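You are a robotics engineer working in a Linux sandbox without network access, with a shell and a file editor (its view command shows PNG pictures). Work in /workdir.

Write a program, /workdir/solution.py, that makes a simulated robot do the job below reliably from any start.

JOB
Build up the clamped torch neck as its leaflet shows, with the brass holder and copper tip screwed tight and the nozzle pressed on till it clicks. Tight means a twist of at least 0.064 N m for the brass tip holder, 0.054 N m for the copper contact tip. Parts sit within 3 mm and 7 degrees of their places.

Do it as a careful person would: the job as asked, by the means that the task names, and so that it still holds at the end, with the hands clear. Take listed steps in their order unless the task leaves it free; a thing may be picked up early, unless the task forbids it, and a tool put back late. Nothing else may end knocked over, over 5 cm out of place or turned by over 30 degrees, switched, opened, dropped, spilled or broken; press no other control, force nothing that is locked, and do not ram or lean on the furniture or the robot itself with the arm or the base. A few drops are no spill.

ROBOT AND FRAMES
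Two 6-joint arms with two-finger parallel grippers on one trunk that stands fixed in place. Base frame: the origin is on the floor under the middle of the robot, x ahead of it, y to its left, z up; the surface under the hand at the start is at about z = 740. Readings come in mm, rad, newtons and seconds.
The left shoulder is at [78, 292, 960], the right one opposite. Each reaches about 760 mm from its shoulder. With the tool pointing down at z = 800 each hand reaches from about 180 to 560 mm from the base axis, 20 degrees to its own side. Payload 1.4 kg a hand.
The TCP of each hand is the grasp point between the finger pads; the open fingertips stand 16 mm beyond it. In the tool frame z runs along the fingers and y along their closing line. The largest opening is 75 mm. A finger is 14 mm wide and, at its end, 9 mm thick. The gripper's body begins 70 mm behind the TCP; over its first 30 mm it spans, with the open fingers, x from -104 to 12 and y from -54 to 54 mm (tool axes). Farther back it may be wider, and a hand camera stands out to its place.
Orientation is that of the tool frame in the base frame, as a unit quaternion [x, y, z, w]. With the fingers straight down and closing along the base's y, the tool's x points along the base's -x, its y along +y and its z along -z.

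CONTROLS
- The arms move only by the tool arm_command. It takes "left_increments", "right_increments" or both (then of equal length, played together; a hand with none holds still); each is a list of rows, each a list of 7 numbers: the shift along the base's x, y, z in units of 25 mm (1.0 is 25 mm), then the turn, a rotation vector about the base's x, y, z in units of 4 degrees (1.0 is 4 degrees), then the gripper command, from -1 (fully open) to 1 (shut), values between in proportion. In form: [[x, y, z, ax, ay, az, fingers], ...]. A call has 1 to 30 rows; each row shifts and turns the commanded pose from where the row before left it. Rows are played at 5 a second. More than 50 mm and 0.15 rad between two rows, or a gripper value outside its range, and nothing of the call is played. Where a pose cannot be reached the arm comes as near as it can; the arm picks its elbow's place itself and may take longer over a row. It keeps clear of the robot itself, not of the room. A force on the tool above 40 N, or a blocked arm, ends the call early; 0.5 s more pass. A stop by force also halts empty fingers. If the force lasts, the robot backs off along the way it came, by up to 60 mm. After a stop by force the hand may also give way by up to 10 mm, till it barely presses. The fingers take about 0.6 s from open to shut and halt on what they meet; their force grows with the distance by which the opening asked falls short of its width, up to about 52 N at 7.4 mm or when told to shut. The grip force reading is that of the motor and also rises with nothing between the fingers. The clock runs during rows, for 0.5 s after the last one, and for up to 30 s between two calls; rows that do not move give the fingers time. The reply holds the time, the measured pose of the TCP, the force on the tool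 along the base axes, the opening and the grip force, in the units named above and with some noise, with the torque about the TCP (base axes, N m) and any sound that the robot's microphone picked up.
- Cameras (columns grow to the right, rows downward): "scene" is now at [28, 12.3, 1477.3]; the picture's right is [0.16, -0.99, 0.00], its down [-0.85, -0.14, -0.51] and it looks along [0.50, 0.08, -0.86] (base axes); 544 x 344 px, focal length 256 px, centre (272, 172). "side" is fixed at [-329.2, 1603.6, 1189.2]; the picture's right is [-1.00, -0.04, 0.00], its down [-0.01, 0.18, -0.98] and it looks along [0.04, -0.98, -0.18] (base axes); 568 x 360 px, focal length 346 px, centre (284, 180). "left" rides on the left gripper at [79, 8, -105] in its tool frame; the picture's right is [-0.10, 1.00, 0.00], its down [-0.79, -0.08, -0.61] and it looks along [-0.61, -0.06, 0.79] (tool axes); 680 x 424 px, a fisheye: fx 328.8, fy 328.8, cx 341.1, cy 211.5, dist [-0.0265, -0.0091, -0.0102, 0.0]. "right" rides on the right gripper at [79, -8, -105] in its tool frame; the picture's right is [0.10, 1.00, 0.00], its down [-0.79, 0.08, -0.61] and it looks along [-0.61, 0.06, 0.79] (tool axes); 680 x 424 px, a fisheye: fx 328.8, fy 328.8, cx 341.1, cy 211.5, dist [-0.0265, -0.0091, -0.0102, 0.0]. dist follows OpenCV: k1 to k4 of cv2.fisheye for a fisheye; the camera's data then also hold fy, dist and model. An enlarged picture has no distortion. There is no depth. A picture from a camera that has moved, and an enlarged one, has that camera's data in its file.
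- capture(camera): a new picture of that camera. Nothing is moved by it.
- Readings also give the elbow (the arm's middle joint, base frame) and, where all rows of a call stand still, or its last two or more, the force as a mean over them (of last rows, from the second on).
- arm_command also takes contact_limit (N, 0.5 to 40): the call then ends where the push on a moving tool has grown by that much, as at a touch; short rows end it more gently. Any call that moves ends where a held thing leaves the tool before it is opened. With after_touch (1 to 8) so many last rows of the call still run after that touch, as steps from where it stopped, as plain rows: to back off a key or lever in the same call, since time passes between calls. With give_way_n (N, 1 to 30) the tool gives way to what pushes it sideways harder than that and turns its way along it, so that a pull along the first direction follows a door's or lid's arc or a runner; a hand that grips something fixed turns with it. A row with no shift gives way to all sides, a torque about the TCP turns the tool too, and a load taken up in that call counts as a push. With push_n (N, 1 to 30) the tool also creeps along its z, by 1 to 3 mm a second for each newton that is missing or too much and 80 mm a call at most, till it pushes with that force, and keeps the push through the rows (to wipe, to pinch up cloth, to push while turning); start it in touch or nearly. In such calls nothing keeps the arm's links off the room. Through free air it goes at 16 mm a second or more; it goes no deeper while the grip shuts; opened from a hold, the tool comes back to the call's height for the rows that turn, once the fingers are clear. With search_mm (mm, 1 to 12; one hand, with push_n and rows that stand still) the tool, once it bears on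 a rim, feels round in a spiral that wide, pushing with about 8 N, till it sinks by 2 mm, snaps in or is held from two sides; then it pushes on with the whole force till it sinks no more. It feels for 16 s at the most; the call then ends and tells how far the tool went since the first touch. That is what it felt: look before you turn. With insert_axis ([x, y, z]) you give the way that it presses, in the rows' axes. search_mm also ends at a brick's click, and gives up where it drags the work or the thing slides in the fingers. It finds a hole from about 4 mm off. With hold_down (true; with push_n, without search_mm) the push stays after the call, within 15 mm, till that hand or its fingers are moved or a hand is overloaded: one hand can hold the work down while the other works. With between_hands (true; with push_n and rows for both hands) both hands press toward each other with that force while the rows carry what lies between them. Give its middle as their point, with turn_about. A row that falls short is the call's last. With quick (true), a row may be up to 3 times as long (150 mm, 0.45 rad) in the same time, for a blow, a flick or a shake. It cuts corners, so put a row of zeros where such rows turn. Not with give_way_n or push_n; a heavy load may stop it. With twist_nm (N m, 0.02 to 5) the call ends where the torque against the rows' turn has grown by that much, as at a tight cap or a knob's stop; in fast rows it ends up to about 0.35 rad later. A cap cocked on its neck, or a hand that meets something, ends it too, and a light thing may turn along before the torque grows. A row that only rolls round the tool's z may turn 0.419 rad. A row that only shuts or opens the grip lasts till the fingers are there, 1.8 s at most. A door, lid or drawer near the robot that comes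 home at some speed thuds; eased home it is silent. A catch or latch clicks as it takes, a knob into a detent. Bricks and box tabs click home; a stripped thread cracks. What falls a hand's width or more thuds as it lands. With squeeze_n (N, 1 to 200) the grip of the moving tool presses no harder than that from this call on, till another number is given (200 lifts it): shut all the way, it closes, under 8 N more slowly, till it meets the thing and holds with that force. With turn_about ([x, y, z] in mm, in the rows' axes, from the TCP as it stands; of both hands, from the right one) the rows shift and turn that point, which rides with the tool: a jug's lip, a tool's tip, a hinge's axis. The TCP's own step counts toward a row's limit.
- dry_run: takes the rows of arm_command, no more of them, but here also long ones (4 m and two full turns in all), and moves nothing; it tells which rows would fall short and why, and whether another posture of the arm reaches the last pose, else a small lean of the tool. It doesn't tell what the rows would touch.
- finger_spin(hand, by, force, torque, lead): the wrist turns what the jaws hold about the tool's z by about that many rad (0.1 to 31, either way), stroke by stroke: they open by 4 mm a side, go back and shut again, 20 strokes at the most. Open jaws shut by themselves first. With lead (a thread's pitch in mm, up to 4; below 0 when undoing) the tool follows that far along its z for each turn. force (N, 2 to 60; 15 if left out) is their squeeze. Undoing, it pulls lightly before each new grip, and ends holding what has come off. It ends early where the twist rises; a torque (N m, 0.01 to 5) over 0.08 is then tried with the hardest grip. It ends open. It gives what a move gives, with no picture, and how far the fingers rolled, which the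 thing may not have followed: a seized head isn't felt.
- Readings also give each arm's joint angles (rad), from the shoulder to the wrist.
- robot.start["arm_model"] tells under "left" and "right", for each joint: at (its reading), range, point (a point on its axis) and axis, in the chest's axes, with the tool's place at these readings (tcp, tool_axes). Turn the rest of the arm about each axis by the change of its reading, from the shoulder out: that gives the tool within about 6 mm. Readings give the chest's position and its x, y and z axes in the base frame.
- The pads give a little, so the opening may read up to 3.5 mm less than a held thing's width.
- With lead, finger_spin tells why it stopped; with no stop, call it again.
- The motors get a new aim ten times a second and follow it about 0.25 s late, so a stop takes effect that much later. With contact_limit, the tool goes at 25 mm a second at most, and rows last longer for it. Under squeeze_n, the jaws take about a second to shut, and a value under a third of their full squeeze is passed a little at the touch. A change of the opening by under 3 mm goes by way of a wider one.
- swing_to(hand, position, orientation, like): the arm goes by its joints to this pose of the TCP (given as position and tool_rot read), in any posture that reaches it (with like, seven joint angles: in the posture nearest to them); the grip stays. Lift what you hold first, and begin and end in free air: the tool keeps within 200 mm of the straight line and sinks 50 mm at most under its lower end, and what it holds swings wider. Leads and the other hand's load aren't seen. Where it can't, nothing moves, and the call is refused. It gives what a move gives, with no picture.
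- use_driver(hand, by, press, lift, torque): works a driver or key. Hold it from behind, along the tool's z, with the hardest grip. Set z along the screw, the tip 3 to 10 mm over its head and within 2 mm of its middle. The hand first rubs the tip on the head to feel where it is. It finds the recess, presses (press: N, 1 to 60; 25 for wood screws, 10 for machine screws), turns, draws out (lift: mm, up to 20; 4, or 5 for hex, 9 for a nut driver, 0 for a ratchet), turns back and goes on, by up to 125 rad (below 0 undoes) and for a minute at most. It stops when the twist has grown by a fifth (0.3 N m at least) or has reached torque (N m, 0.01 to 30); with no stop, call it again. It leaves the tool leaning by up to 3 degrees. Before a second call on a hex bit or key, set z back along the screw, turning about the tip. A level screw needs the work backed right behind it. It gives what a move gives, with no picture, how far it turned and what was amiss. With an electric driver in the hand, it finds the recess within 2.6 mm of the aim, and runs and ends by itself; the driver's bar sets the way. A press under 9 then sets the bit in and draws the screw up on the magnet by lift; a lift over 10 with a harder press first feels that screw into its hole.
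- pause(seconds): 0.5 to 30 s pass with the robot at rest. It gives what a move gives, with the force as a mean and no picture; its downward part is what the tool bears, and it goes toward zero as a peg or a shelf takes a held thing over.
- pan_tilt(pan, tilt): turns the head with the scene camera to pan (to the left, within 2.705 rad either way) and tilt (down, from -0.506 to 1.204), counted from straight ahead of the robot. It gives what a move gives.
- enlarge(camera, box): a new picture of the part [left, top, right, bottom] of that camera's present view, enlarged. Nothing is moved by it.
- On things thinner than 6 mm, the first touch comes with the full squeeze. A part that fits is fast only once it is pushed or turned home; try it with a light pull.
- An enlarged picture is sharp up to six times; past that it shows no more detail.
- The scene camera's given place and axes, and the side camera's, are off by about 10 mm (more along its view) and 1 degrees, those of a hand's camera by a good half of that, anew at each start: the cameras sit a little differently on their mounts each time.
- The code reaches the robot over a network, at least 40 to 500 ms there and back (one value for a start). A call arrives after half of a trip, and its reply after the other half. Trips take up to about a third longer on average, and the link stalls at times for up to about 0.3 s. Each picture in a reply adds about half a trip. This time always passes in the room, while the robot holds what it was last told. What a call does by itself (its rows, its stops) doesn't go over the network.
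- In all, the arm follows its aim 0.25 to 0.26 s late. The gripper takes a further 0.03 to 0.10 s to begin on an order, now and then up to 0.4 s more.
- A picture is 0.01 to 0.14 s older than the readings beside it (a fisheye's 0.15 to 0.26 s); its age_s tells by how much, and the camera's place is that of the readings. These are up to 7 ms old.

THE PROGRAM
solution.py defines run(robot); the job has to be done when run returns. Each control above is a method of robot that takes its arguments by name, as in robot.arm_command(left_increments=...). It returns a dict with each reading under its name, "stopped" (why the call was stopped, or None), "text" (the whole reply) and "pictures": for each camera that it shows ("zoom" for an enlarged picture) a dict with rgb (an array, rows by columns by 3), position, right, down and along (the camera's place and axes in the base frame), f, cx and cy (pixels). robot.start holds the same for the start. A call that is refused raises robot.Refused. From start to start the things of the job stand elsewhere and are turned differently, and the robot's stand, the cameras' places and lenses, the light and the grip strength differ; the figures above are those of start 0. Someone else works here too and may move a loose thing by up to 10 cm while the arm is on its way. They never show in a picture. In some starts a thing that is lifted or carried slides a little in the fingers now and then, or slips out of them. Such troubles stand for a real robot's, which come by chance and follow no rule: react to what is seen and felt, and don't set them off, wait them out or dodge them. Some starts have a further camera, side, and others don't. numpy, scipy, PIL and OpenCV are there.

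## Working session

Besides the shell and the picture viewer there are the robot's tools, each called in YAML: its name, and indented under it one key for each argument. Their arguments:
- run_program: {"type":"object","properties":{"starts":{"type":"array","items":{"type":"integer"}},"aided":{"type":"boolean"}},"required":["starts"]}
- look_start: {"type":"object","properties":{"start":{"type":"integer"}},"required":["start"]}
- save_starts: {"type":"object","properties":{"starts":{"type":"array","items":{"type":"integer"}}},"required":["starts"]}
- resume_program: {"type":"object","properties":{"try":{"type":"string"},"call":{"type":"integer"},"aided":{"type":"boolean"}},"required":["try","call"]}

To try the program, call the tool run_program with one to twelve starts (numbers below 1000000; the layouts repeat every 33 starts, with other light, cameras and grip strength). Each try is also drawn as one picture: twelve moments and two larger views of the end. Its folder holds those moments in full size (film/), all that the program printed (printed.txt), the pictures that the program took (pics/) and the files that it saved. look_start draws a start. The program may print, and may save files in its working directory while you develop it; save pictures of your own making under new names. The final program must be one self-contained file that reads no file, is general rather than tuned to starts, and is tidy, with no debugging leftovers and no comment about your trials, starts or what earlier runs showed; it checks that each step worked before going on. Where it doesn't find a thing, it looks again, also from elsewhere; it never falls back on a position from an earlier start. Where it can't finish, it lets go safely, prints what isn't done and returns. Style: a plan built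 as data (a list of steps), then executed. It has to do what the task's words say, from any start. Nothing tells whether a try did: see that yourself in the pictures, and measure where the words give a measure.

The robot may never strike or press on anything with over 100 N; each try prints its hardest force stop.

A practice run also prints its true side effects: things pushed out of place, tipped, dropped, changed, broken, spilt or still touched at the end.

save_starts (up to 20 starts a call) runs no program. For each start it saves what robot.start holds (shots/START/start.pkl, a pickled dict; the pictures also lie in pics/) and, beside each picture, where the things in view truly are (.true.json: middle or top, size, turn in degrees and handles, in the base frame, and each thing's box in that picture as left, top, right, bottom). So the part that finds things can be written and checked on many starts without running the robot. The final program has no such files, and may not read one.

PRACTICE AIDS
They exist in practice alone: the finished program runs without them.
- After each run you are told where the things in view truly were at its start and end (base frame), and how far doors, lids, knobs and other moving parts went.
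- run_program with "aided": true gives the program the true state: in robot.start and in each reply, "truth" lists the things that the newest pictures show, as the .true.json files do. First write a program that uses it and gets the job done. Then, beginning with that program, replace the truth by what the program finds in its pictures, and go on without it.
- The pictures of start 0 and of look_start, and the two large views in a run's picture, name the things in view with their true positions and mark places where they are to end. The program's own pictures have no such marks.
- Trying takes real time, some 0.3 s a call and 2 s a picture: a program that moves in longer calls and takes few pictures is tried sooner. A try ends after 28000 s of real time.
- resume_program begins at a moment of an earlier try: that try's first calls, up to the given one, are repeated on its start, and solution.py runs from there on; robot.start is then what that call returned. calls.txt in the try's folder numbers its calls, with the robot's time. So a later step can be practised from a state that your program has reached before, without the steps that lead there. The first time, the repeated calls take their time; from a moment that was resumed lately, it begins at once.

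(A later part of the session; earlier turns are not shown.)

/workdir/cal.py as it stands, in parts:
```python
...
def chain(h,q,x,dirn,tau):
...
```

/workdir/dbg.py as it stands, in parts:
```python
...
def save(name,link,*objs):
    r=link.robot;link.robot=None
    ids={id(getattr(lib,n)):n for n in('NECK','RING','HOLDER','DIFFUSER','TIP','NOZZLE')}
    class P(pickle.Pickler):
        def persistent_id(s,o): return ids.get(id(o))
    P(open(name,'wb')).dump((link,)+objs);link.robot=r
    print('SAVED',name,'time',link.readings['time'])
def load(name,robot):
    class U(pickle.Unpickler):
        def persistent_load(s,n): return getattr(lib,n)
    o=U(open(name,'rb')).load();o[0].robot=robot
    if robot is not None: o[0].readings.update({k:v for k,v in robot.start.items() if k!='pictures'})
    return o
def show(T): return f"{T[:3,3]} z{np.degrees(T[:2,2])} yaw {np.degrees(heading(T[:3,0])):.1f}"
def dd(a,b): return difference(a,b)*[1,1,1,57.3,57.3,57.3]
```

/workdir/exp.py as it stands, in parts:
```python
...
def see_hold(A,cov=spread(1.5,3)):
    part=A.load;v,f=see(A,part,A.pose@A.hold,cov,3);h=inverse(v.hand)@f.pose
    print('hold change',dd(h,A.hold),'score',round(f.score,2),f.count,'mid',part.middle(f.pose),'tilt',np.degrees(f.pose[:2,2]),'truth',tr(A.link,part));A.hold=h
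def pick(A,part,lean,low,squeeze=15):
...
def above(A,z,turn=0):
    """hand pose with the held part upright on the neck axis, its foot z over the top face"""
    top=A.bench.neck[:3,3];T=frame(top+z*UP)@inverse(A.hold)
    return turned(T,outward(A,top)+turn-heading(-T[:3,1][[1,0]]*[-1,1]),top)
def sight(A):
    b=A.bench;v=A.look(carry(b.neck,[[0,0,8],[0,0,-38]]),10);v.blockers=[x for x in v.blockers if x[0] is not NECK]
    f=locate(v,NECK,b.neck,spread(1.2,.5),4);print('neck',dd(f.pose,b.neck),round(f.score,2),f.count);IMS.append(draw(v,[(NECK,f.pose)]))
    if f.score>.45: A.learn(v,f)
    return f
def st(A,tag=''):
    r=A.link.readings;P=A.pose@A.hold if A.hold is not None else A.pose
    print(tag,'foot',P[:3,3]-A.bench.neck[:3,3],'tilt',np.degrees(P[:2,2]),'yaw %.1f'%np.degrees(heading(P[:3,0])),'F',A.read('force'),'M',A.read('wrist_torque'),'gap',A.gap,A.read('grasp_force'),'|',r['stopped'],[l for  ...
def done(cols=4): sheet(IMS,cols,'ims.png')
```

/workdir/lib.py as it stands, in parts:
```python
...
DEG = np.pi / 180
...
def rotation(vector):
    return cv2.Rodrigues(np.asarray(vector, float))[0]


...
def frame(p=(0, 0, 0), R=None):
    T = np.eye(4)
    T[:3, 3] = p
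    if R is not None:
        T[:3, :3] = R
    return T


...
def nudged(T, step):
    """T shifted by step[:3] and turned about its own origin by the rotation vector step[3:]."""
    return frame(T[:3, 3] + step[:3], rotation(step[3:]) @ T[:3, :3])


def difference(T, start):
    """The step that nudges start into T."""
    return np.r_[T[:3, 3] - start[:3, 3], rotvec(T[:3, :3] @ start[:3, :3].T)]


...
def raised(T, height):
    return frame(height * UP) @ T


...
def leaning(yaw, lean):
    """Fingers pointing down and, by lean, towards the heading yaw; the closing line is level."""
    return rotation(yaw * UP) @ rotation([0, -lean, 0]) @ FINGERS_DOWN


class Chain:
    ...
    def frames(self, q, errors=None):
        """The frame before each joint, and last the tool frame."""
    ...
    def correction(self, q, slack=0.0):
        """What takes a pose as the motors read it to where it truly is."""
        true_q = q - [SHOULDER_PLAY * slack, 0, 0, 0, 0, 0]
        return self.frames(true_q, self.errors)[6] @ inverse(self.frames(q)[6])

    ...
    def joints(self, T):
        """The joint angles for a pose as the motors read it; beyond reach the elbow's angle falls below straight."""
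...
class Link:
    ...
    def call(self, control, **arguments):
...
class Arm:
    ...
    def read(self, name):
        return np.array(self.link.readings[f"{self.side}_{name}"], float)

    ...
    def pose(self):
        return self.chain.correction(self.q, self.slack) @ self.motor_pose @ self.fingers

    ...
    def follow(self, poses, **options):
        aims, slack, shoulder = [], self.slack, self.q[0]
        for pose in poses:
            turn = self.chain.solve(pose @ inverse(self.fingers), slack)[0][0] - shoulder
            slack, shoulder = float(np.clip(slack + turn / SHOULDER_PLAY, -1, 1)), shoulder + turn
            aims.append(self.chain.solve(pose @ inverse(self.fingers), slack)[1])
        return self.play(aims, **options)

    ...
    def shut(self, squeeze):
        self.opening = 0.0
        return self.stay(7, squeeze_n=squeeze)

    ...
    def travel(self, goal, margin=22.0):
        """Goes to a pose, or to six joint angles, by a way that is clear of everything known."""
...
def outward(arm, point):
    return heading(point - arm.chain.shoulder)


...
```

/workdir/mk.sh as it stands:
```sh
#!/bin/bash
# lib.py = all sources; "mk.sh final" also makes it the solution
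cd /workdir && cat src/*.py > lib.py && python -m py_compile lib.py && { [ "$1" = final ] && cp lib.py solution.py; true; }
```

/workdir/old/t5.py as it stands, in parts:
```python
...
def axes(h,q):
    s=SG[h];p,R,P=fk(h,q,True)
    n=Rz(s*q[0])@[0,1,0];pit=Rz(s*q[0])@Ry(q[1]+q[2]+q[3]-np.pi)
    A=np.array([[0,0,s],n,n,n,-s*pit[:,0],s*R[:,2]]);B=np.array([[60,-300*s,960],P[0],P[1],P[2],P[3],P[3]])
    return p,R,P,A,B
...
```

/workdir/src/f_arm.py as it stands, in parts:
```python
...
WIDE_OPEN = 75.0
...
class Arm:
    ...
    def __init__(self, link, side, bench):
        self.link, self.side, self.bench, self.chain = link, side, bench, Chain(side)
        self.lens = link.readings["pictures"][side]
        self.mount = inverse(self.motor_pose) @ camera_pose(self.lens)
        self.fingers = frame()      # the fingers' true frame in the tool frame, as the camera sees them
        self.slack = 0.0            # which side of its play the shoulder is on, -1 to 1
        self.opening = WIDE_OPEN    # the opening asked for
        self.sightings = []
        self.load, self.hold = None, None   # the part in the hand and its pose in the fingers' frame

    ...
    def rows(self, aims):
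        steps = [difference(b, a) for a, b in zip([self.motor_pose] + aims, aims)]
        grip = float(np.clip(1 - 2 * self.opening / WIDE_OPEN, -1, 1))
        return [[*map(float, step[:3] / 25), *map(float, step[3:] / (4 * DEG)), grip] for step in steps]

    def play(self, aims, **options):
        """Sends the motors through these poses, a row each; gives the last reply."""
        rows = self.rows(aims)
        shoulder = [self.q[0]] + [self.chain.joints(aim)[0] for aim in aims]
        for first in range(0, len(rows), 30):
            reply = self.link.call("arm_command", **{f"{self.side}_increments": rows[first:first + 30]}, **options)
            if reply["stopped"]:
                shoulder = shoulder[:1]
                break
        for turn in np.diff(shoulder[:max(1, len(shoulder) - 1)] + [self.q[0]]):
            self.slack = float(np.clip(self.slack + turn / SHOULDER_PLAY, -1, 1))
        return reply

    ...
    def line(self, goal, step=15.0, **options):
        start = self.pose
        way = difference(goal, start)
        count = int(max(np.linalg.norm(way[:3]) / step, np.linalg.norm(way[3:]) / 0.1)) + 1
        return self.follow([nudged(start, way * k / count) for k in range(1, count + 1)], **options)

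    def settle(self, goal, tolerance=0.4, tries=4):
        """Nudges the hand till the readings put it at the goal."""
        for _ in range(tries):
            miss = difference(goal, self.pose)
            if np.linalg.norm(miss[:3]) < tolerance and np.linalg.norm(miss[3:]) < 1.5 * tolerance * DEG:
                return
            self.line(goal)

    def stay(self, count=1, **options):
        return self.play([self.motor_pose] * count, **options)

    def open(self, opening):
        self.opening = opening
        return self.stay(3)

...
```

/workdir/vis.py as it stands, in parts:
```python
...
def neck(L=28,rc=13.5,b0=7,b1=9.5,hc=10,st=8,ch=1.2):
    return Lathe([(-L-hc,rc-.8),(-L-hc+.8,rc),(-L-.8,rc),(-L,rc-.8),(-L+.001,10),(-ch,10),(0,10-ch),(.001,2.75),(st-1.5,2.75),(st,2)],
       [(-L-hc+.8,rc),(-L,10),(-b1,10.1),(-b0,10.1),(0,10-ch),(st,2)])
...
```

View /workdir/v/a.png

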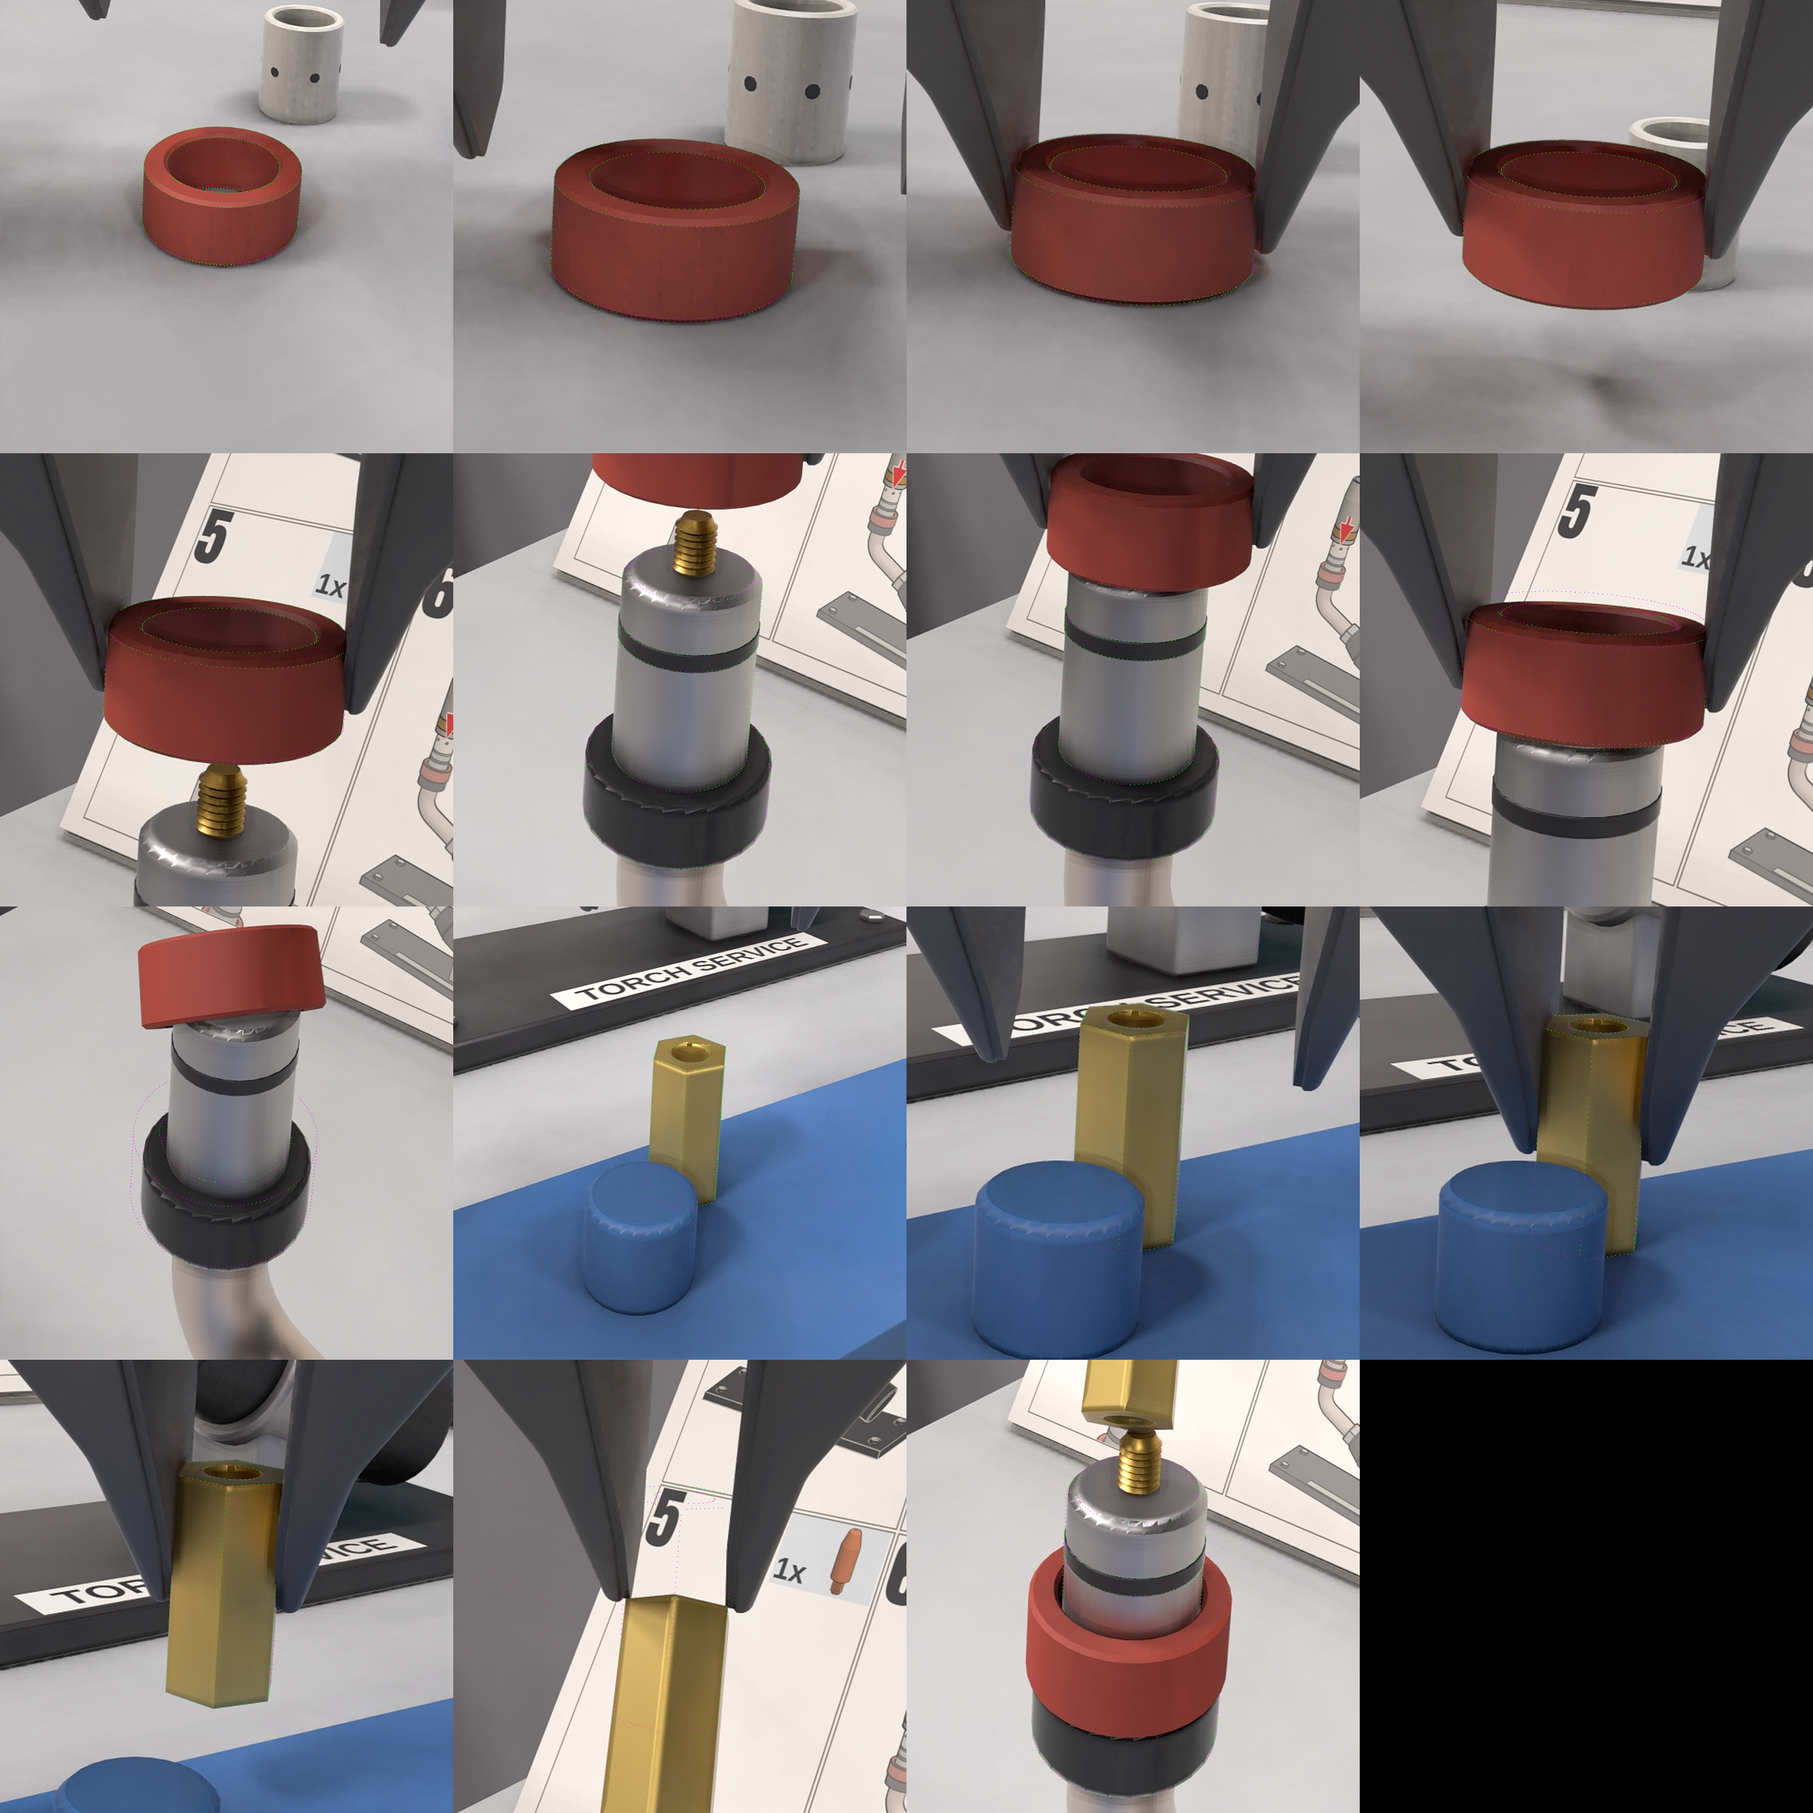

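```bash
cd /workdir && cat > solution.py <<'EOF'
import sys; sys.path.insert(0,'/workdir')
from exp import *
def run(robot):
    link,bench,A,B=load('/workdir/runs/010_start0/s1.pkl',robot)
    top=bench.neck[:3,3];T=frame(top+50*UP,leaning(outward(A,top),40*DEG));A.travel(T)
    q0=A.chain.joints(A.motor_pose);aim=A.chain.frames(q0)[6];out=[]
    def go(qs,hold=0):
        nonlocal aim
        rows=[]
        for q in qs:
            b=A.chain.frames(q)[6];s=difference(b,aim);aim=b;rows.append([*map(float,s[:3]/25),*map(float,s[3:]/4/DEG),-0.2])
        link.call('arm_command',right_increments=rows+[[0]*6+[-0.2]]*hold)
        out.append(np.r_[q-q0,A.chain.joints(A.motor_pose)-q0,A.q-q0,A.read('force'),link.readings['time']])
    x=0
    for d in [1]*10+[-1]*16+[1]*12+[0]*3:
        x+=d*0.0015;go([q0+x])
    for d in (.02,0,-.02,0,.01,-.01,.04,-.04):
        go([q0+x+d*k/4 for k in(1,2,3,4)]);x+=d
    np.save('id.npy',out)
EOF
```

```text
(no output)
```

resume_program:
  try: "010_start0"
  call: 29
  aided: true

```text
start 0: the program ran to its end; ended at 96 s after 51 calls; force stops 0; side effects: none; picture: runs/012_start0/film.png
truly, at the start (base frame, mm): insulator ring middle [408.0, 93.0, 746.0], turned -136.0 degrees; gas diffuser middle [459.0, 75.0, 752.0], turned -45.0 degrees; brass tip holder middle [443.0, -22.0, 765.0], turned -133.0 degrees; copper contact tip middle [357.0, -93.0, 757.0], turned 73.0 degrees; conical nozzle middle [393.0, 172.0, 778.0], turned 147.0 degrees; yellow control lead middle [407.0, -370.0, 745.0]; blue peg board middle [421.0, -129.0, 753.0], turned -94.0 degrees; yellow plug middle [523.0, -340.0, 749.0], turned -90.0 degrees; black power lead middle [408.0, -505.0, 746.0]; yellow plug middle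 [523.0, -400.0, 749.0], turned -90.0 degrees; black plug middle [523.0, -475.0, 751.0], turned -90.0 degrees; black plug middle [523.0, -535.0, 751.0], turned -90.0 degrees
truly, at the end (base frame, mm): insulator ring middle [408.0, 93.0, 746.0], turned -136.0 degrees; gas diffuser middle [459.0, 75.0, 752.0], turned -45.0 degrees; brass tip holder middle [443.0, -22.0, 765.0], turned -133.0 degrees; conical nozzle middle [393.0, 172.0, 778.0], turned 147.0 degrees; blue peg board middle [421.0, -129.0, 753.0], turned -94.0 degrees; leaflet middle [849.0, -36.0, 873.0], turned -92.0 degrees; yellow plug middle [523.0, -340.0, 749.0], turned -90.0 degrees; yellow control lead middle [407.0, -370.0, 745.0]
```

```bash
cd /workdir && python -c "
import numpy as np
np.set_printoptions(precision=1,suppress=True,linewidth=170)
d=np.load('runs/012_start0/id.npy')
for r in d: print('%5.1f'%(r[0]*1e3),r[6:12]*1e3,(r[6:12]-r[:6])*1e3,r[18:21])
"
```

```text
  1.5 [  0.8   8.3 -14.6   9.9  -0.8   5.7] [ -0.7   6.8 -16.1   8.4  -2.3   4.2] [-3.  -1.6 -1.4]
  3.0 [ 2.   7.2 -4.6  7.3 -1.8  5.8] [-1.   4.2 -7.6  4.3 -4.8  2.8] [7.1 3.5 0.9]
  4.5 [ 2.4  9.8 -8.1 10.5 -0.2  5.6] [ -2.1   5.3 -12.6   6.   -4.7   1.1] [5.7 2.2 0.9]
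  6.0 [ 4.6  6.7  2.3  7.2  1.  10. ] [-1.4  0.7 -3.7  1.2 -5.   4. ] [7.4 3.6 0.3]
  7.5 [ 6.9 10.9 -3.4 12.5  7.6 10.8] [ -0.6   3.4 -10.9   5.    0.1   3.3] [-1.9 -1.2  0.1]
  9.0 [ 6.4 15.3 -7.6 18.2  3.7 10. ] [ -2.6   6.3 -16.6   9.2  -5.3   1. ] [-0.6 -0.7 -0.8]
 10.5 [ 9.  12.2  7.5 12.7  5.9 12.5] [-1.5  1.7 -3.   2.2 -4.6  2. ] [3.4 2.3 0.3]
 12.0 [ 9.9  7.5 18.6  6.3  6.4 13.3] [-2.1 -4.5  6.6 -5.7 -5.6  1.3] [5.9 2.6 1.3]
 13.5 [10.7 17.2  7.4 16.5  9.5 15.6] [-2.8  3.7 -6.1  3.  -4.   2.1] [7.7 3.5 0. ]
 15.0 [12.6 13.9 17.2 10.7 11.9 14.8] [-2.4 -1.1  2.2 -4.3 -3.1 -0.2] [-5.9 -3.8 -1.1]
 13.5 [12.6 19.2 -1.  23.6 11.9 14.8] [ -0.9   5.7 -14.5  10.1  -1.6   1.3] [-1.1 -1.3 -0.5]
 12.0 [11.6 19.9 -6.6 24.7 12.8 15.6] [ -0.4   7.9 -18.6  12.7   0.8   3.6] [-2.  -1.2 -1.2]
 10.5 [ 10.4  20.2 -11.6  29.1  12.7  16.4] [ -0.1   9.7 -22.1  18.6   2.2   5.9] [-2.7 -2.  -0.9]
  9.0 [10.7 16.8 -3.1 17.9 14.1 15.7] [  1.7   7.8 -12.1   8.9   5.1   6.7] [2.8 1.5 0.4]
  7.5 [  9.2  18.6 -11.   22.   14.2  16.2] [  1.7  11.1 -18.5  14.5   6.7   8.7] [ 0.1 -0.4 -1.1]
  6.0 [ 5.4 10.1  1.5  7.5  3.  10.7] [-0.6  4.1 -4.5  1.5 -3.   4.7] [-0.9 -1.1 -0.4]
  4.5 [  4.4  11.4 -11.6  14.9   3.7  10.9] [ -0.1   6.9 -16.1  10.4  -0.8   6.4] [3.3 2.5 0.5]
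  3.0 [ 3.6  6.4 -0.5  3.2  4.6  9.9] [ 0.6  3.4 -3.5  0.2  1.6  6.9] [3.8 2.1 0.8]
  1.5 [  4.2   7.7 -10.4   9.2   5.8  11.6] [  2.7   6.2 -11.9   7.7   4.3  10.1] [-0.6 -0.4 -0.5]
  0.0 [  2.7  11.7 -22.9  15.3   1.5   4.8] [  2.7  11.7 -22.9  15.3   1.5   4.8] [-2.  -1.2 -0.2]
 -1.5 [ 1.1  3.  -9.3  4.5  3.   6.8] [ 2.6  4.5 -7.8  6.   4.5  8.3] [4.6 3.2 0.4]
 -3.0 [ -0.7   7.2 -25.1  11.4   0.8   5.2] [  2.3  10.2 -22.1  14.4   3.8   8.2] [-3.4 -0.8  0.4]
 -4.5 [ -3.1   9.1 -35.3  17.3  -1.5   5.5] [  1.4  13.6 -30.8  21.8   3.   10. ] [-2.  -1.4  0. ]
 -6.0 [ -6.6   1.7 -14.7  -1.3  -8.   -1. ] [-0.6  7.7 -8.7  4.7 -2.   5. ] [-6.2 -3.9 -1.9]
 -7.5 [ -6.4  -2.2 -15.   -3.2  -6.8  -1.7] [ 1.1  5.3 -7.5  4.3  0.7  5.8] [5.9 3.8 1.8]
 -9.0 [ -8.3  -0.6 -22.8   2.6  -9.8  -2.5] [  0.7   8.4 -13.8  11.6  -0.8   6.5] [-0.1  0.2 -1.2]
 -7.5 [ -6.5  -3.1 -16.1  -3.3  -5.8  -0. ] [ 1.   4.4 -8.6  4.2  1.7  7.5] [ 1.3  1.5 -0.6]
 -6.0 [ -5.7  -1.5 -15.9  -0.4  -7.2  -2.3] [ 0.3  4.5 -9.9  5.6 -1.2  3.7] [-6.7 -3.7 -1.8]
 -4.5 [ -5.9   1.6 -17.2   2.9 -10.5  -1.5] [ -1.4   6.1 -12.7   7.4  -6.    3. ] [-3.6 -1.  -1.4]
 -3.0 [-3.8 -1.2 -7.6 -0.8 -8.2 -1.6] [-0.8  1.8 -4.6  2.2 -5.2  1.4] [-2.2 -0.6 -0.5]
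 -1.5 [-4.1 -1.1 -2.3 -4.3 -6.8  4.3] [-2.6  0.4 -0.8 -2.8 -5.3  5.8] [-5.8 -2.9 -1.3]
  0.0 [  0.5   6.  -17.7  11.5  -0.2   5.2] [  0.5   6.  -17.7  11.5  -0.2   5.2] [0.3 0.4 0.3]
  1.5 [ 1.7  4.3 -6.1  6.   0.9  4. ] [ 0.2  2.8 -7.6  4.5 -0.6  2.5] [1.5 0.5 1.2]
  3.0 [ 1.7  4.9  0.8  4.5 -0.2  4.9] [-1.3  1.9 -2.2  1.5 -3.2  1.9] [-6.5 -3.8 -1.5]
  4.5 [ 1.5  8.5 -8.9 14.1 -3.6  3.7] [ -3.    4.  -13.4   9.6  -8.1  -0.8] [-6.2 -4.4 -0.8]
  6.0 [ 2.8  4.9  2.1  7.4 -2.7  5.3] [-3.2 -1.1 -3.9  1.4 -8.7 -0.7] [0.7 1.3 0. ]
  7.5 [ 4.7 11.8 -4.3 15.5  1.2  8.6] [ -2.8   4.3 -11.8   8.   -6.3   1.1] [-4.3 -2.9 -2.2]
  9.0 [ 6.2  9.3  5.3 11.2  3.6  9.8] [-2.8  0.3 -3.7  2.2 -5.4  0.8] [5.  2.4 1.3]
  9.0 [6.1 8.6 7.8 9.5 3.6 9.7] [-2.9 -0.4 -1.2  0.5 -5.4  0.7] [2.  1.4 1.3]
  9.0 [6.1 8.6 7.8 9.5 3.6 9.7] [-2.9 -0.4 -1.2  0.5 -5.4  0.7] [1.2 1.5 0.2]
  9.0 [6.1 8.6 7.8 9.5 3.6 9.7] [-2.9 -0.4 -1.2  0.5 -5.4  0.7] [0.8 0.5 0.3]
 29.0 [26.6 28.6 22.1 32.4 22.1 34. ] [-2.4 -0.4 -6.9  3.4 -6.9  5. ] [0.  0.3 0.4]
 29.0 [26.7 27.7 24.3 30.8 21.5 31.7] [-2.3 -1.3 -4.7  1.8 -7.5  2.7] [0.2 0.3 0.9]
  9.0 [ 8.2 18.5 -7.6 22.2  9.7 12.5] [ -0.8   9.5 -16.6  13.2   0.7   3.5] [-7.  -3.  -1.6]
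  9.0 [ 8.5 17.5 -9.3 23.  10.9 14.4] [ -0.5   8.5 -18.3  14.    1.9   5.4] [-1.2  0.1 -0.3]
 19.0 [18.2 17.8 19.4 16.2 19.7 23.3] [-0.8 -1.2  0.4 -2.8  0.7  4.3] [-7.  -3.6 -1.5]
  9.0 [ 9.2 11.3  2.  14.9  9.7 14.9] [ 0.2  2.3 -7.   5.9  0.7  5.9] [-7.3 -2.6 -1.6]
 49.0 [45.3 38.2 29.6 35.4 65.4 44.1] [ -3.7 -10.8 -19.4 -13.6  16.4  -4.9] [-5.  -3.5  9.1]
  9.0 [  9.   22.  -15.2  31.1  11.3  13.4] [ -0.   13.  -24.2  22.1   2.3   4.4] [5.  3.2 0.1]
```

```bash
cd /workdir && cat > solution.py <<'EOF'
import sys; sys.path.insert(0,'/workdir')
from exp import *
def run(robot):
    link,bench,A,B=load('/workdir/runs/010_start0/s1.pkl',robot)
    top=bench.neck[:3,3]-[0,60,0]+[-30,-40,0];rad=outward(A,top);T=frame(top+50*UP,leaning(rad,40*DEG));A.travel(T)
    aim=A.motor_pose;Rr=rotation(-rad*UP)
    def go(tag,d,n=1,hold=0,**kw):
        nonlocal aim
        d=Rr.T@np.array(d,float);aim=frame(d*n)@aim
        r=link.call('arm_command',right_increments=[[*map(float,d/25),0,0,0,-0.2]]*n+[[0]*6+[-0.2]]*hold,**kw)
        e=difference(A.motor_pose,aim);print(tag,Rr@e[:3],Rr@e[3:]*57.3,Rr@A.read('force'),r['stopped'] and r['stopped'][:20])
    for i in range(3): go('zero',[0,0,0],3)
    for i in range(8): go('tiny',[0,0,-.02])
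    for i in range(8): go('1mm',[0,0,-1])
    for i in range(6): go('1mm+hold',[0,0,-1],1,4)
    for i in range(6): go('8x.5',[0,0,-.5],8)
    for i in range(4): go('3x3',[0,0,-3],3)
    for i in range(4): go('3x3cl',[0,0,-3],3,contact_limit=20)
    for i in range(6): go('rad.5',[.5,0,0])
    for i in range(6): go('tan.5',[0,.5,0])
EOF
```

```text
(no output)
```

resume_program:
  try: "010_start0"
  call: 29
  aided: true

```text
start 0: the program ran to its end; ended at 110 s after 53 calls; force stops 0; side effects: none; picture: runs/013_start0/film.png
truly, at the start (base frame, mm): insulator ring middle [408.0, 93.0, 746.0], turned -136.0 degrees; gas diffuser middle [459.0, 75.0, 752.0], turned -45.0 degrees; brass tip holder middle [443.0, -22.0, 765.0], turned -133.0 degrees; copper contact tip middle [357.0, -93.0, 757.0], turned 73.0 degrees; conical nozzle middle [393.0, 172.0, 778.0], turned 147.0 degrees; yellow control lead middle [407.0, -370.0, 745.0]; blue peg board middle [421.0, -129.0, 753.0], turned -94.0 degrees; yellow plug middle [523.0, -340.0, 749.0], turned -90.0 degrees; black power lead middle [408.0, -505.0, 746.0]; yellow plug middle [523.0, -400.0, 749.0], turned -90.0 degrees; black plug middle [523.0, -475.0, 751.0], turned -90.0 degrees; black plug middle [523.0, -535.0, 751.0], turned -90.0 degrees
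truly, at the end (base frame, mm): insulator ring middle [408.0, 93.0, 746.0], turned -136.0 degrees; gas diffuser middle [459.0, 75.0, 752.0], turned -45.0 degrees; brass tip holder middle [443.0, -22.0, 765.0], turned -133.0 degrees; conical nozzle middle [393.0, 172.0, 778.0], turned 147.0 degrees; blue peg board middle [421.0, -129.0, 753.0], turned -94.0 degrees; yellow plug middle [523.0, -340.0, 749.0], turned -90.0 degrees; yellow plug middle [523.0, -400.0, 749.0], turned -90.0 degrees; yellow control lead middle [407.0, -370.0, 745.0]; leaflet middle [849.0, -36.0, 873.0], turned -92.0 degrees; black plug middle [523.0, -475.0, 751.0], turned -90.0 degrees; black power lead middle [408.0, -505.0, 746.0]
.36] [ 0.08  0.02 -0.24] [-0.13 -0.06  0.5 ] None
1mm [ 0.6  -0.12  2.16] [ 0.08  0.02 -0.24] [ 1.18 -0.55  1.8 ] None
1mm [ 0.3  -0.33  2.46] [ 0.08  0.02 -0.24] [0.71 0.48 0.6 ] None
1mm [-0.51 -0.23  2.16] [ 0.08  0.02 -0.24] [3.49 0.19 1.2 ] None
1mm+hold [-0.69  0.15  1.36] [ 0.09  0.13 -0.23] [-1.08 -0.88  0.5 ] None
1mm+hold [-0.35 -0.08  2.06] [ 0.07 -0.01 -0.21] [-1.37 -0.24  0.8 ] None
1mm+hold [-0.55 -0.33  1.86] [ 0.07 -0.01 -0.21] [-2.08  0.14  0.2 ] None
1mm+hold [-0.21  0.29  1.96] [ 0.07 -0.01 -0.21] [-2.75  0.92 -0.7 ] None
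1mm+hold [-0.37  0.14  1.76] [ 0.09  0.13 -0.23] [-1.87 -1.01 -0.1 ] None
1mm+hold [-0.6   0.12  1.76] [ 0.08  0.02 -0.24] [-0.56 -1.5   0.8 ] None
8x.5 [-0.11 -0.28  3.06] [ 0.08  0.02 -0.24] [-0.84  0.32  0.6 ] None
8x.5 [-0.04 -0.09  1.86] [ 0.08  0.02 -0.24] [-0.97  0.26  0.7 ] None
8x.5 [-0.36 -0.4   1.86] [ 0.02  0.14 -0.37] [-2.32 -0.2   0.3 ] None
8x.5 [-0.42 -0.27  2.16] [ 0.09  0.13 -0.23] [-0.76 -0.04  0.2 ] None
8x.5 [-0.26 -0.12  1.86] [ 0.02  0.14 -0.37] [-1.86  0.16  1.3 ] None
8x.5 [-0.04 -0.09  3.26] [ 0.02  0.14 -0.37] [0.27 0.43 1.7 ] None
3x3 [ 0.64 -0.56  2.66] [ 0.    0.03 -0.38] [-0.32 -0.84  0.6 ] None
3x3 [ 0.15 -0.16  2.26] [ 0.    0.03 -0.38] [-0.97  0.26  0.6 ] None
3x3 [-0.7  -0.16  2.56] [ 0.    0.03 -0.38] [0.7  0.16 1.2 ] None
3x3 [0.   0.   2.76] [ 0.    0.03 -0.38] [-0.15  0.16  1.5 ] None
3x3cl [0.05 0.41 2.76] [ 0.08  0.02 -0.24] [-0.6   0.12  0.2 ] None
3x3cl [ 0.52 -0.62  2.36] [ 0.    0.03 -0.38] [-0.96 -0.28  1.7 ] None
3x3cl [-0.34  0.23  2.86] [ 0.    0.03 -0.38] [-0.19  0.92  1.3 ] None
3x3cl [ 0.36 -0.46  2.86] [ 0.    0.03 -0.38] [-0.68 -0.39  0.6 ] None
rad.5 [-0.14 -0.46  2.86] [ 0.    0.03 -0.38] [-0.09 -0.82  0.7 ] None
rad.5 [-0.16 -0.32  2.26] [ 0.    0.03 -0.38] [-2.8   0.51  0.2 ] None
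rad.5 [-0.56 -0.35  2.26] [ 0.    0.03 -0.38] [-1.69 -0.22 -0.5 ] None
rad.5 [-0.31  0.22  2.16] [-0.   -0.   -0.36] [-2.9   0.23  0.  ] None
rad.5 [0.67 0.2  2.36] [ 0.09 -0.13 -0.33] [-4.92 -0.3   0.6 ] None
rad.5 [0.17 0.2  2.36] [ 0.09 -0.13 -0.33] [-2.17  0.49  0.3 ] None
tan.5 [ 0.17 -0.3   2.36] [ 0.09 -0.13 -0.33] [-1.57  0.37  0.9 ] None
tan.5 [0.65 0.2  2.36] [-0.02 -0.11 -0.36] [-1.9  -0.79  0.4 ] None
tan.5 [ 0.65 -0.3   2.26] [-0.02 -0.11 -0.36] [-1.94 -0.34  0.7 ] None
tan.5 [ 0.61 -0.04  2.06] [ 0.05 -0.12 -0.22] [4.4  0.92 0.  ] None
tan.5 [0.8  0.24 1.76] [ 0.07 -0.01 -0.21] [-1.87 -0.15  0.1 ] None
tan.5 [ 0.8  -0.26  1.76] [ 0.07 -0.01 -0.21] [-1.79 -0.5   1.3 ] None
```

```bash
cd /workdir && cat runs/013_start0/printed.txt | head -24
```

```text
zero [-0.04 -0.09  0.9 ] [ 0.1  -0.02 -0.32] [-0.46 -0.36 -1.2 ] None
zero [0. 0. 1.] [ 0.1  -0.02 -0.32] [ 0.   0.  -0.8] None
zero [0.  0.  1.1] [ 0.1  -0.02 -0.32] [ 0.16 -0.7  -0.7 ] None
tiny [0.   0.   1.12] [ 0.1  -0.02 -0.32] [-0.35 -0.94 -0.4 ] None
tiny [0.   0.   1.14] [ 0.1  -0.02 -0.32] [-0.91  0.13 -0.1 ] None
tiny [ 0.09 -0.04  1.26] [ 0.1  -0.02 -0.32] [ 0.02 -0.22 -0.9 ] None
tiny [ 0.09 -0.04  1.28] [ 0.1  -0.02 -0.32] [-0.42  1.44  0.7 ] None
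tiny [ 0.09 -0.04  1.3 ] [-0.02 -0.11 -0.36] [-0.75 -0.57  0.5 ] None
tiny [ 0.09 -0.04  1.32] [-0.02 -0.11 -0.36] [0.18 0.47 0.  ] None
tiny [ 0.09 -0.04  1.44] [-0.02 -0.11 -0.36] [ 0.19 -0.92 -0.4 ] None
tiny [ 0.09 -0.04  1.46] [-0.02 -0.11 -0.36] [-0.02  0.22  0.1 ] None
1mm [ 0.19 -0.07  2.46] [ 0.1  -0.02 -0.32] [-1.67  0.95 -0.5 ] None
1mm [ 0.02 -0.22  2.86] [ 0.1  -0.02 -0.32] [ 0.21 -0.29  0.5 ] None
1mm [-0.27 -0.43  2.06] [-0.01  0.15 -0.26] [-5.01  0.59 -0.5 ] None
1mm [ 0.01 -0.54  2.76] [ 0.08  0.02 -0.24] [ 0.05 -0.44  0.1 ] None
1mm [-0.12  0.26  2.36] [ 0.08  0.02 -0.24] [-0.13 -0.06  0.5 ] None
1mm [ 0.6  -0.12  2.16] [ 0.08  0.02 -0.24] [ 1.18 -0.55  1.8 ] None
1mm [ 0.3  -0.33  2.46] [ 0.08  0.02 -0.24] [0.71 0.48 0.6 ] None
1mm [-0.51 -0.23  2.16] [ 0.08  0.02 -0.24] [3.49 0.19 1.2 ] None
1mm+hold [-0.69  0.15  1.36] [ 0.09  0.13 -0.23] [-1.08 -0.88  0.5 ] None
1mm+hold [-0.35 -0.08  2.06] [ 0.07 -0.01 -0.21] [-1.37 -0.24  0.8 ] None
1mm+hold [-0.55 -0.33  1.86] [ 0.07 -0.01 -0.21] [-2.08  0.14  0.2 ] None
1mm+hold [-0.21  0.29  1.96] [ 0.07 -0.01 -0.21] [-2.75  0.92 -0.7 ] None
1mm+hold [-0.37  0.14  1.76] [ 0.09  0.13 -0.23] [-1.87 -1.01 -0.1 ] None
```

```bash
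cd /workdir
python - <<'EOF'
s=open('src/f_arm.py').read()
s=s.replace('''        self.opening = WIDE_OPEN    # the opening asked for
''','''        self.lag = np.zeros(6)      # how far the motors' reading is from the last pose asked for
        self.opening = WIDE_OPEN    # the opening asked for
''')
s=s.replace('''        steps = [difference(b, a) for a, b in zip([self.motor_pose] + aims, aims)]
''','''        steps = [difference(b, a) for a, b in zip([self.aim] + aims, aims)]
''')
s=s.replace('''        self.lag = np.zeros(6)      # how far the motors' reading is from the last pose asked for
''','''        self.aim = self.motor_pose  # the pose last asked of the motors
''')
s=s.replace('''                shoulder = shoulder[:1]
                break
''','''                shoulder = shoulder[:1]
                break
        yielding = reply["stopped"] or "push_n" in options or "give_way_n" in options or "out of reach" in reply["text"]
        self.aim = self.motor_pose if yielding else aims[-1]
''')
s=s.replace('''        start = self.pose
        way = difference(goal, start)''','''        start = self.chain.correction(self.q, self.slack) @ self.aim @ self.fingers
        way = difference(goal, start)''')
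s=s.replace('''                return
            self.line(goal)
''','''                return
            self.aim = nudged(self.aim, -0.6 * miss)
            self.line(goal)
''')
s=s.replace("self.play([self.motor_pose] * count","self.play([self.aim] * count")
open('src/f_arm.py','w').write(s)
s=open('dbg.py').read()
s=s.replace("    return o\n","    for a in o:\n        if isinstance(a,Arm) and not hasattr(a,'aim'): a.aim=a.motor_pose\n    return o\n")
open('dbg.py','w').write(s)
EOF
./mk.sh
cat > solution.py <<'EOF'
import sys; sys.path.insert(0,'/workdir')
from exp import *
def run(robot):
  try:
    link,bench,A,B=load('/workdir/runs/010_start0/s1.pkl',robot)
    ring=bench.parts[0]
    pick(A,ring,45*DEG,2.5,200)
    A.travel(above(A,14));see_hold(A);sight(A)
    A.line(above(A,3),3);A.settle(above(A,3),.4);st(A,'over');f=sight(A)
    save('s2.pkl',link,bench,A,B)
    r=A.stay(1,push_n=8,search_mm=3,insert_axis=[0,0,-1]);st(A,'search');see_hold(A)
  finally: done()
EOF
```

```text
(no output)
```

resume_program:
  try: "010_start0"
  call: 29
  aided: true

```text
start 0: the program ran to its end; ended at 92 s after 26 calls; force stops 0; side effects: th ring is still touched; picture: runs/014_start0/film.png
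truly, at the start (base frame, mm): insulator ring middle [408.0, 93.0, 746.0], turned -136.0 degrees; gas diffuser middle [459.0, 75.0, 752.0], turned -45.0 degrees; brass tip holder middle [443.0, -22.0, 765.0], turned -133.0 degrees; copper contact tip middle [357.0, -93.0, 757.0], turned 73.0 degrees; conical nozzle middle [393.0, 172.0, 778.0], turned 147.0 degrees; yellow control lead middle [407.0, -370.0, 745.0]; blue peg board middle [421.0, -129.0, 753.0], turned -94.0 degrees; yellow plug middle [523.0, -340.0, 749.0], turned -90.0 degrees; black power lead middle [408.0, -505.0, 746.0]; yellow plug middle [523.0, -400.0, 749.0], turned -90.0 degrees; black plug middle [523.0, -475.0, 751.0], turned -90.0 degrees; black plug middle [523.0, -535.0, 751.0], turned -90.0 degrees
truly, at the end (base frame, mm): insulator ring middle [563.0, -22.0, 889.0], turned -107.0 degrees; gas diffuser middle [459.0, 75.0, 752.0], turned -45.0 degrees; conical nozzle middle [393.0, 172.0, 778.0], turned 147.0 degrees; blue peg board middle [421.0, -129.0, 753.0], turned -94.0 degrees; leaflet middle [849.0, -36.0, 873.0], turned -92.0 degrees; yellow plug middle [523.0, -340.0, 749.0], turned -90.0 degrees; yellow plug middle [523.0, -400.0, 749.0], turned -90.0 degrees; yellow control lead middle [407.0, -370.0, 745.0]
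grasp (np.float64(6.056854249492426), np.float64(0.4443673858709887)) [405.02  93.31 758.76] z[40.29 -4.23] yaw 174.0
seen [-2.72  1.    2.9   0.3   0.5  -0.  ] 0.8397129186602871
grasp (np.float64(8.954079778196297), np.float64(0.4448474692187737)) [402.29  94.32 761.66] z[40.29 -4.24] yaw 174.0
seen [-1.5   1.36  0.13  0.28  0.53 -0.  ] 0.730462457210481
miss [-0.86 -0.52 -0.81 -0.04  0.3   0.37]
miss [-0.03  0.93 -0.2   0.19 -0.06  0.1 ]
gap 26.9 52.6 [2.4 3.5 0.7] [ 0.37  1.11  0.44  0.17 -0.56  0.09]
hold change [ 0.7   1.02  0.07 -0.3   0.51  0.14] score 0.83 370 mid [403.7   96.65 749.52] tilt [-0.04 -0.4 ] truth ([409.0, 95.0, 746.0], -136.0, 1, [740.0, 752.0])
hold change [ 0.14 -0.12 -0.22  0.05  0.17 -0.18] score 0.81 370 mid [404.33  97.31 768.92] tilt [-0.21 -0.32] truth ([410.0, 95.0, 765.0], -136.0, 1, [759.0, 771.0])
hold change [-0.14  0.06  0.32 -0.03 -0.03 -0.03] score 0.82 369 mid [557.02 -23.82 905.9 ] tilt [-0.17 -0.09] truth ([557.0, -21.0, 902.0], -102.0, 1, [895.0, 908.0])
neck [ 0.33 -0.44  0.66  0.14 -0.    0.  ] 0.57 496
over foot [0.38 0.19 2.82] tilt [-0.01  0.29] yaw -101.0 F [1.3 1.1 1. ] M [ 0.06 -0.05 -0.01] gap 26.9 52.3 | None []
neck [-0.18  0.99  0.84  0.07 -0.03  0.  ] 0.68 420
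SAVED s2.pkl time 73.4
search foot [ 3.03  2.44 -1.06] tilt [-2.69 -1.08] yaw -102.3 F [-5.9 -4.6 10.4] M [ 0.05 -0.04  0.07] gap 26.9 52.2 | None ['the right tool went since the first touch: [-0.1, 0.0, -0.5]']
hold change [ 0.09  0.19  0.31 -0.36  2.06  0.36] score 0.52 355 mid [561.26 -21.71 890.13] tilt [-0.62 -0.63] truth ([563.0, -22.0, 889.0], -107.0, 0, [883.0, 895.0])
```

```bash
cd /workdir && cat > solution.py <<'EOF'
import sys; sys.path.insert(0,'/workdir')
from exp import *
def run(robot):
    link,bench,A,B=load('/workdir/runs/010_start0/s1.pkl',robot)
    top=bench.neck[:3,3];T=frame(top+0*UP,leaning(outward(A,top),55*DEG))@frame([0,0,-4]);A.opening=50;A.travel(raised(T,40));A.line(T,5);A.settle(T)
    A.shut(200);st(A)
    q0=A.chain.joints(A.aim);out=[]
    for j,amp in enumerate((.03,.03,.03,.05,.07,.05)):
        for k in (.5,1,0,-.5,-1,0):
            q=q0.copy();q[j]+=k*amp;r=A.play([A.chain.frames(q)[6]]*3)
            qm=A.chain.joints(A.motor_pose);fr=A.chain.frames(qm);p=fr[6][:3,3];F=np.array(r['right_mean force']) if 'right_mean force' in r else A.read('force');M=A.read('wrist_torque')
            tau=[(fr[i][:3,:3]@A.chain.axes[i])@(M+np.cross(p-fr[i][:3,3],F)/1e3) for i in range(6)]
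            out.append(np.r_[q-qm,tau,qm-q0,F,M])
            if r['stopped']: print(r['stopped'])
    d=np.array(out);np.save('id.npy',d)
    for i in range(6):
        c=np.polyfit(d[:,i],d[:,6+i],1);print(i,c,np.std(d[:,6+i]-np.polyval(c,d[:,i])),np.ptp(d[:,i]))
    print(np.c_[d[:,:6]*1e3,d[:,18:21]].round(0)[1::3])
EOF
```

```text
(no output)
```

resume_program:
  try: "010_start0"
  call: 29
  aided: true

```text
start 0: the program ran to its end; ended at 103 s after 44 calls; force stops 0; side effects: none; picture: runs/015_start0/film.png
truly, at the start (base frame, mm): insulator ring middle [408.0, 93.0, 746.0], turned -136.0 degrees; gas diffuser middle [459.0, 75.0, 752.0], turned -45.0 degrees; brass tip holder middle [443.0, -22.0, 765.0], turned -133.0 degrees; copper contact tip middle [357.0, -93.0, 757.0], turned 73.0 degrees; conical nozzle middle [393.0, 172.0, 778.0], turned 147.0 degrees; yellow control lead middle [407.0, -370.0, 745.0]; blue peg board middle [421.0, -129.0, 753.0], turned -94.0 degrees; yellow plug middle [523.0, -340.0, 749.0], turned -90.0 degrees; black power lead middle [408.0, -505.0, 746.0]; yellow plug middle [523.0, -400.0, 749.0], turned -90.0 degrees; black plug middle [523.0, -475.0, 751.0], turned -90.0 degrees; black plug middle [523.0, -535.0, 751.0], turned -90.0 degrees
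truly, at the end (base frame, mm): insulator ring middle [408.0, 93.0, 746.0], turned -136.0 degrees; gas diffuser middle [459.0, 75.0, 752.0], turned -45.0 degrees; conical nozzle middle [393.0, 172.0, 778.0], turned 147.0 degrees; blue peg board middle [421.0, -129.0, 753.0], turned -94.0 degrees; leaflet middle [849.0, -36.0, 873.0], turned -92.0 degrees; yellow plug middle [523.0, -340.0, 749.0], turned -90.0 degrees; yellow plug middle [523.0, -400.0, 749.0], turned -90.0 degrees; yellow control lead middle [407.0, -370.0, 745.0]
 foot [-4.   -0.52  1.24] tilt [40.94 22.96] yaw -151.9 F [-1.7 -1.3 -0.4] M [ 0.14 -0.1   0.05] gap 19.3 52.1 | None []
0 [-360.86   -0.02] 0.33176247680649634 0.022501460655394045
1 [-357.67   -0.55] 0.33700961578698446 0.04541343536341458
2 [13.62 -0.18] 0.9868312887889606 0.009933008940625543
3 [-18.26  -0.02] 0.3602549782972349 0.08860934646106791
4 [-10.86   0.01] 0.07437275267778244 0.1131112322281278
5 [-8.93 -0.08] 0.04204598243426098 0.0932165487354504
[[ 11.  -0.  -3.   2. -36.  -7.   4.  -8.   0.]
 [-11.  -2.  -5.   8.  34.  -2.   0.   9.  -0.]
 [  3.  21.  -3.   9.  19.  -2. -13.  -9.  17.]
 [  3. -25.  -5.   7.  16.  -3.  15.   6. -18.]
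 [  0.   4.  -3.  47.   9.  -0.   3.   1.   4.]
 [  1.  -6. -11. -26.  11.  -0.   0.  -2.  -4.]
 [ -1.  -1.  -5.  55.   7.   2.   4.   1.   0.]
 [  0.  -2.  -8. -33.   8.   1.  -1.  -2.   1.]
 [  1.  -2.  -4.   7.  65.   0.  -1.  -2.   0.]
 [  2.  -1.  -7.  10. -48.   3.   1.   1.   0.]
 [  2.  -2.  -3.   6.  14.  51.   3.  -0.   0.]
 [  1.  -2.  -3.   5.  12. -42.   0.  -2.   0.]]
```

```bash
cd /workdir
python -c "
import numpy as np
np.set_printoptions(precision=2,suppress=True,linewidth=170)
d=np.load('runs/015_start0/id.npy')
print(np.c_[d[:,3]*1e3,d[:,9]][12:24].T)
"; tail -5 runs/014_start0/calls.txt
cat > solution.py <<'EOF'
import sys; sys.path.insert(0,'/workdir')
from exp import *
def run(robot):
  try:
    link,bench,A,B=load('/workdir/runs/014_start0/s2.pkl',robot)
    rng=np.random.default_rng(1);top=bench.neck[:3,3];Rr=rotation(-outward(A,top)*UP)
    foot=lambda:Rr@((A.pose@A.hold)[:3,3]-top)
    for k in range(24):
        o=Rr.T@np.r_[rng.uniform(-1.6,1.6,2),0]*(k>2)
        T=frame(o)@above(A,0)
        A.line(raised(T,3),3);a=foot()
        A.follow([raised(T,z) for z in (2,1,0,-1,-2,-3,-4,-5)]);b=foot()
        print(Rr@o,a,b,'IN' if b[2]<-2.5 else '',Rr@A.read('force'))
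        A.line(raised(T,3),3)
    see_hold(A);sight(A)
  finally: done()
EOF
```

```text
[[ 30.3   46.6    9.39  -8.68 -26.12  12.38  28.86  55.3    7.93 -14.82 -33.31   4.22]
 [ -1.04  -1.04   0.53  -0.09   0.73  -1.02  -0.08  -0.74  -0.46   0.66   0.     0.21]]
51 72.5 s arm_command
52 73.4 s arm_command
53 73.5 s enlarge
54 91.8 s arm_command
55 92.0 s enlarge
```

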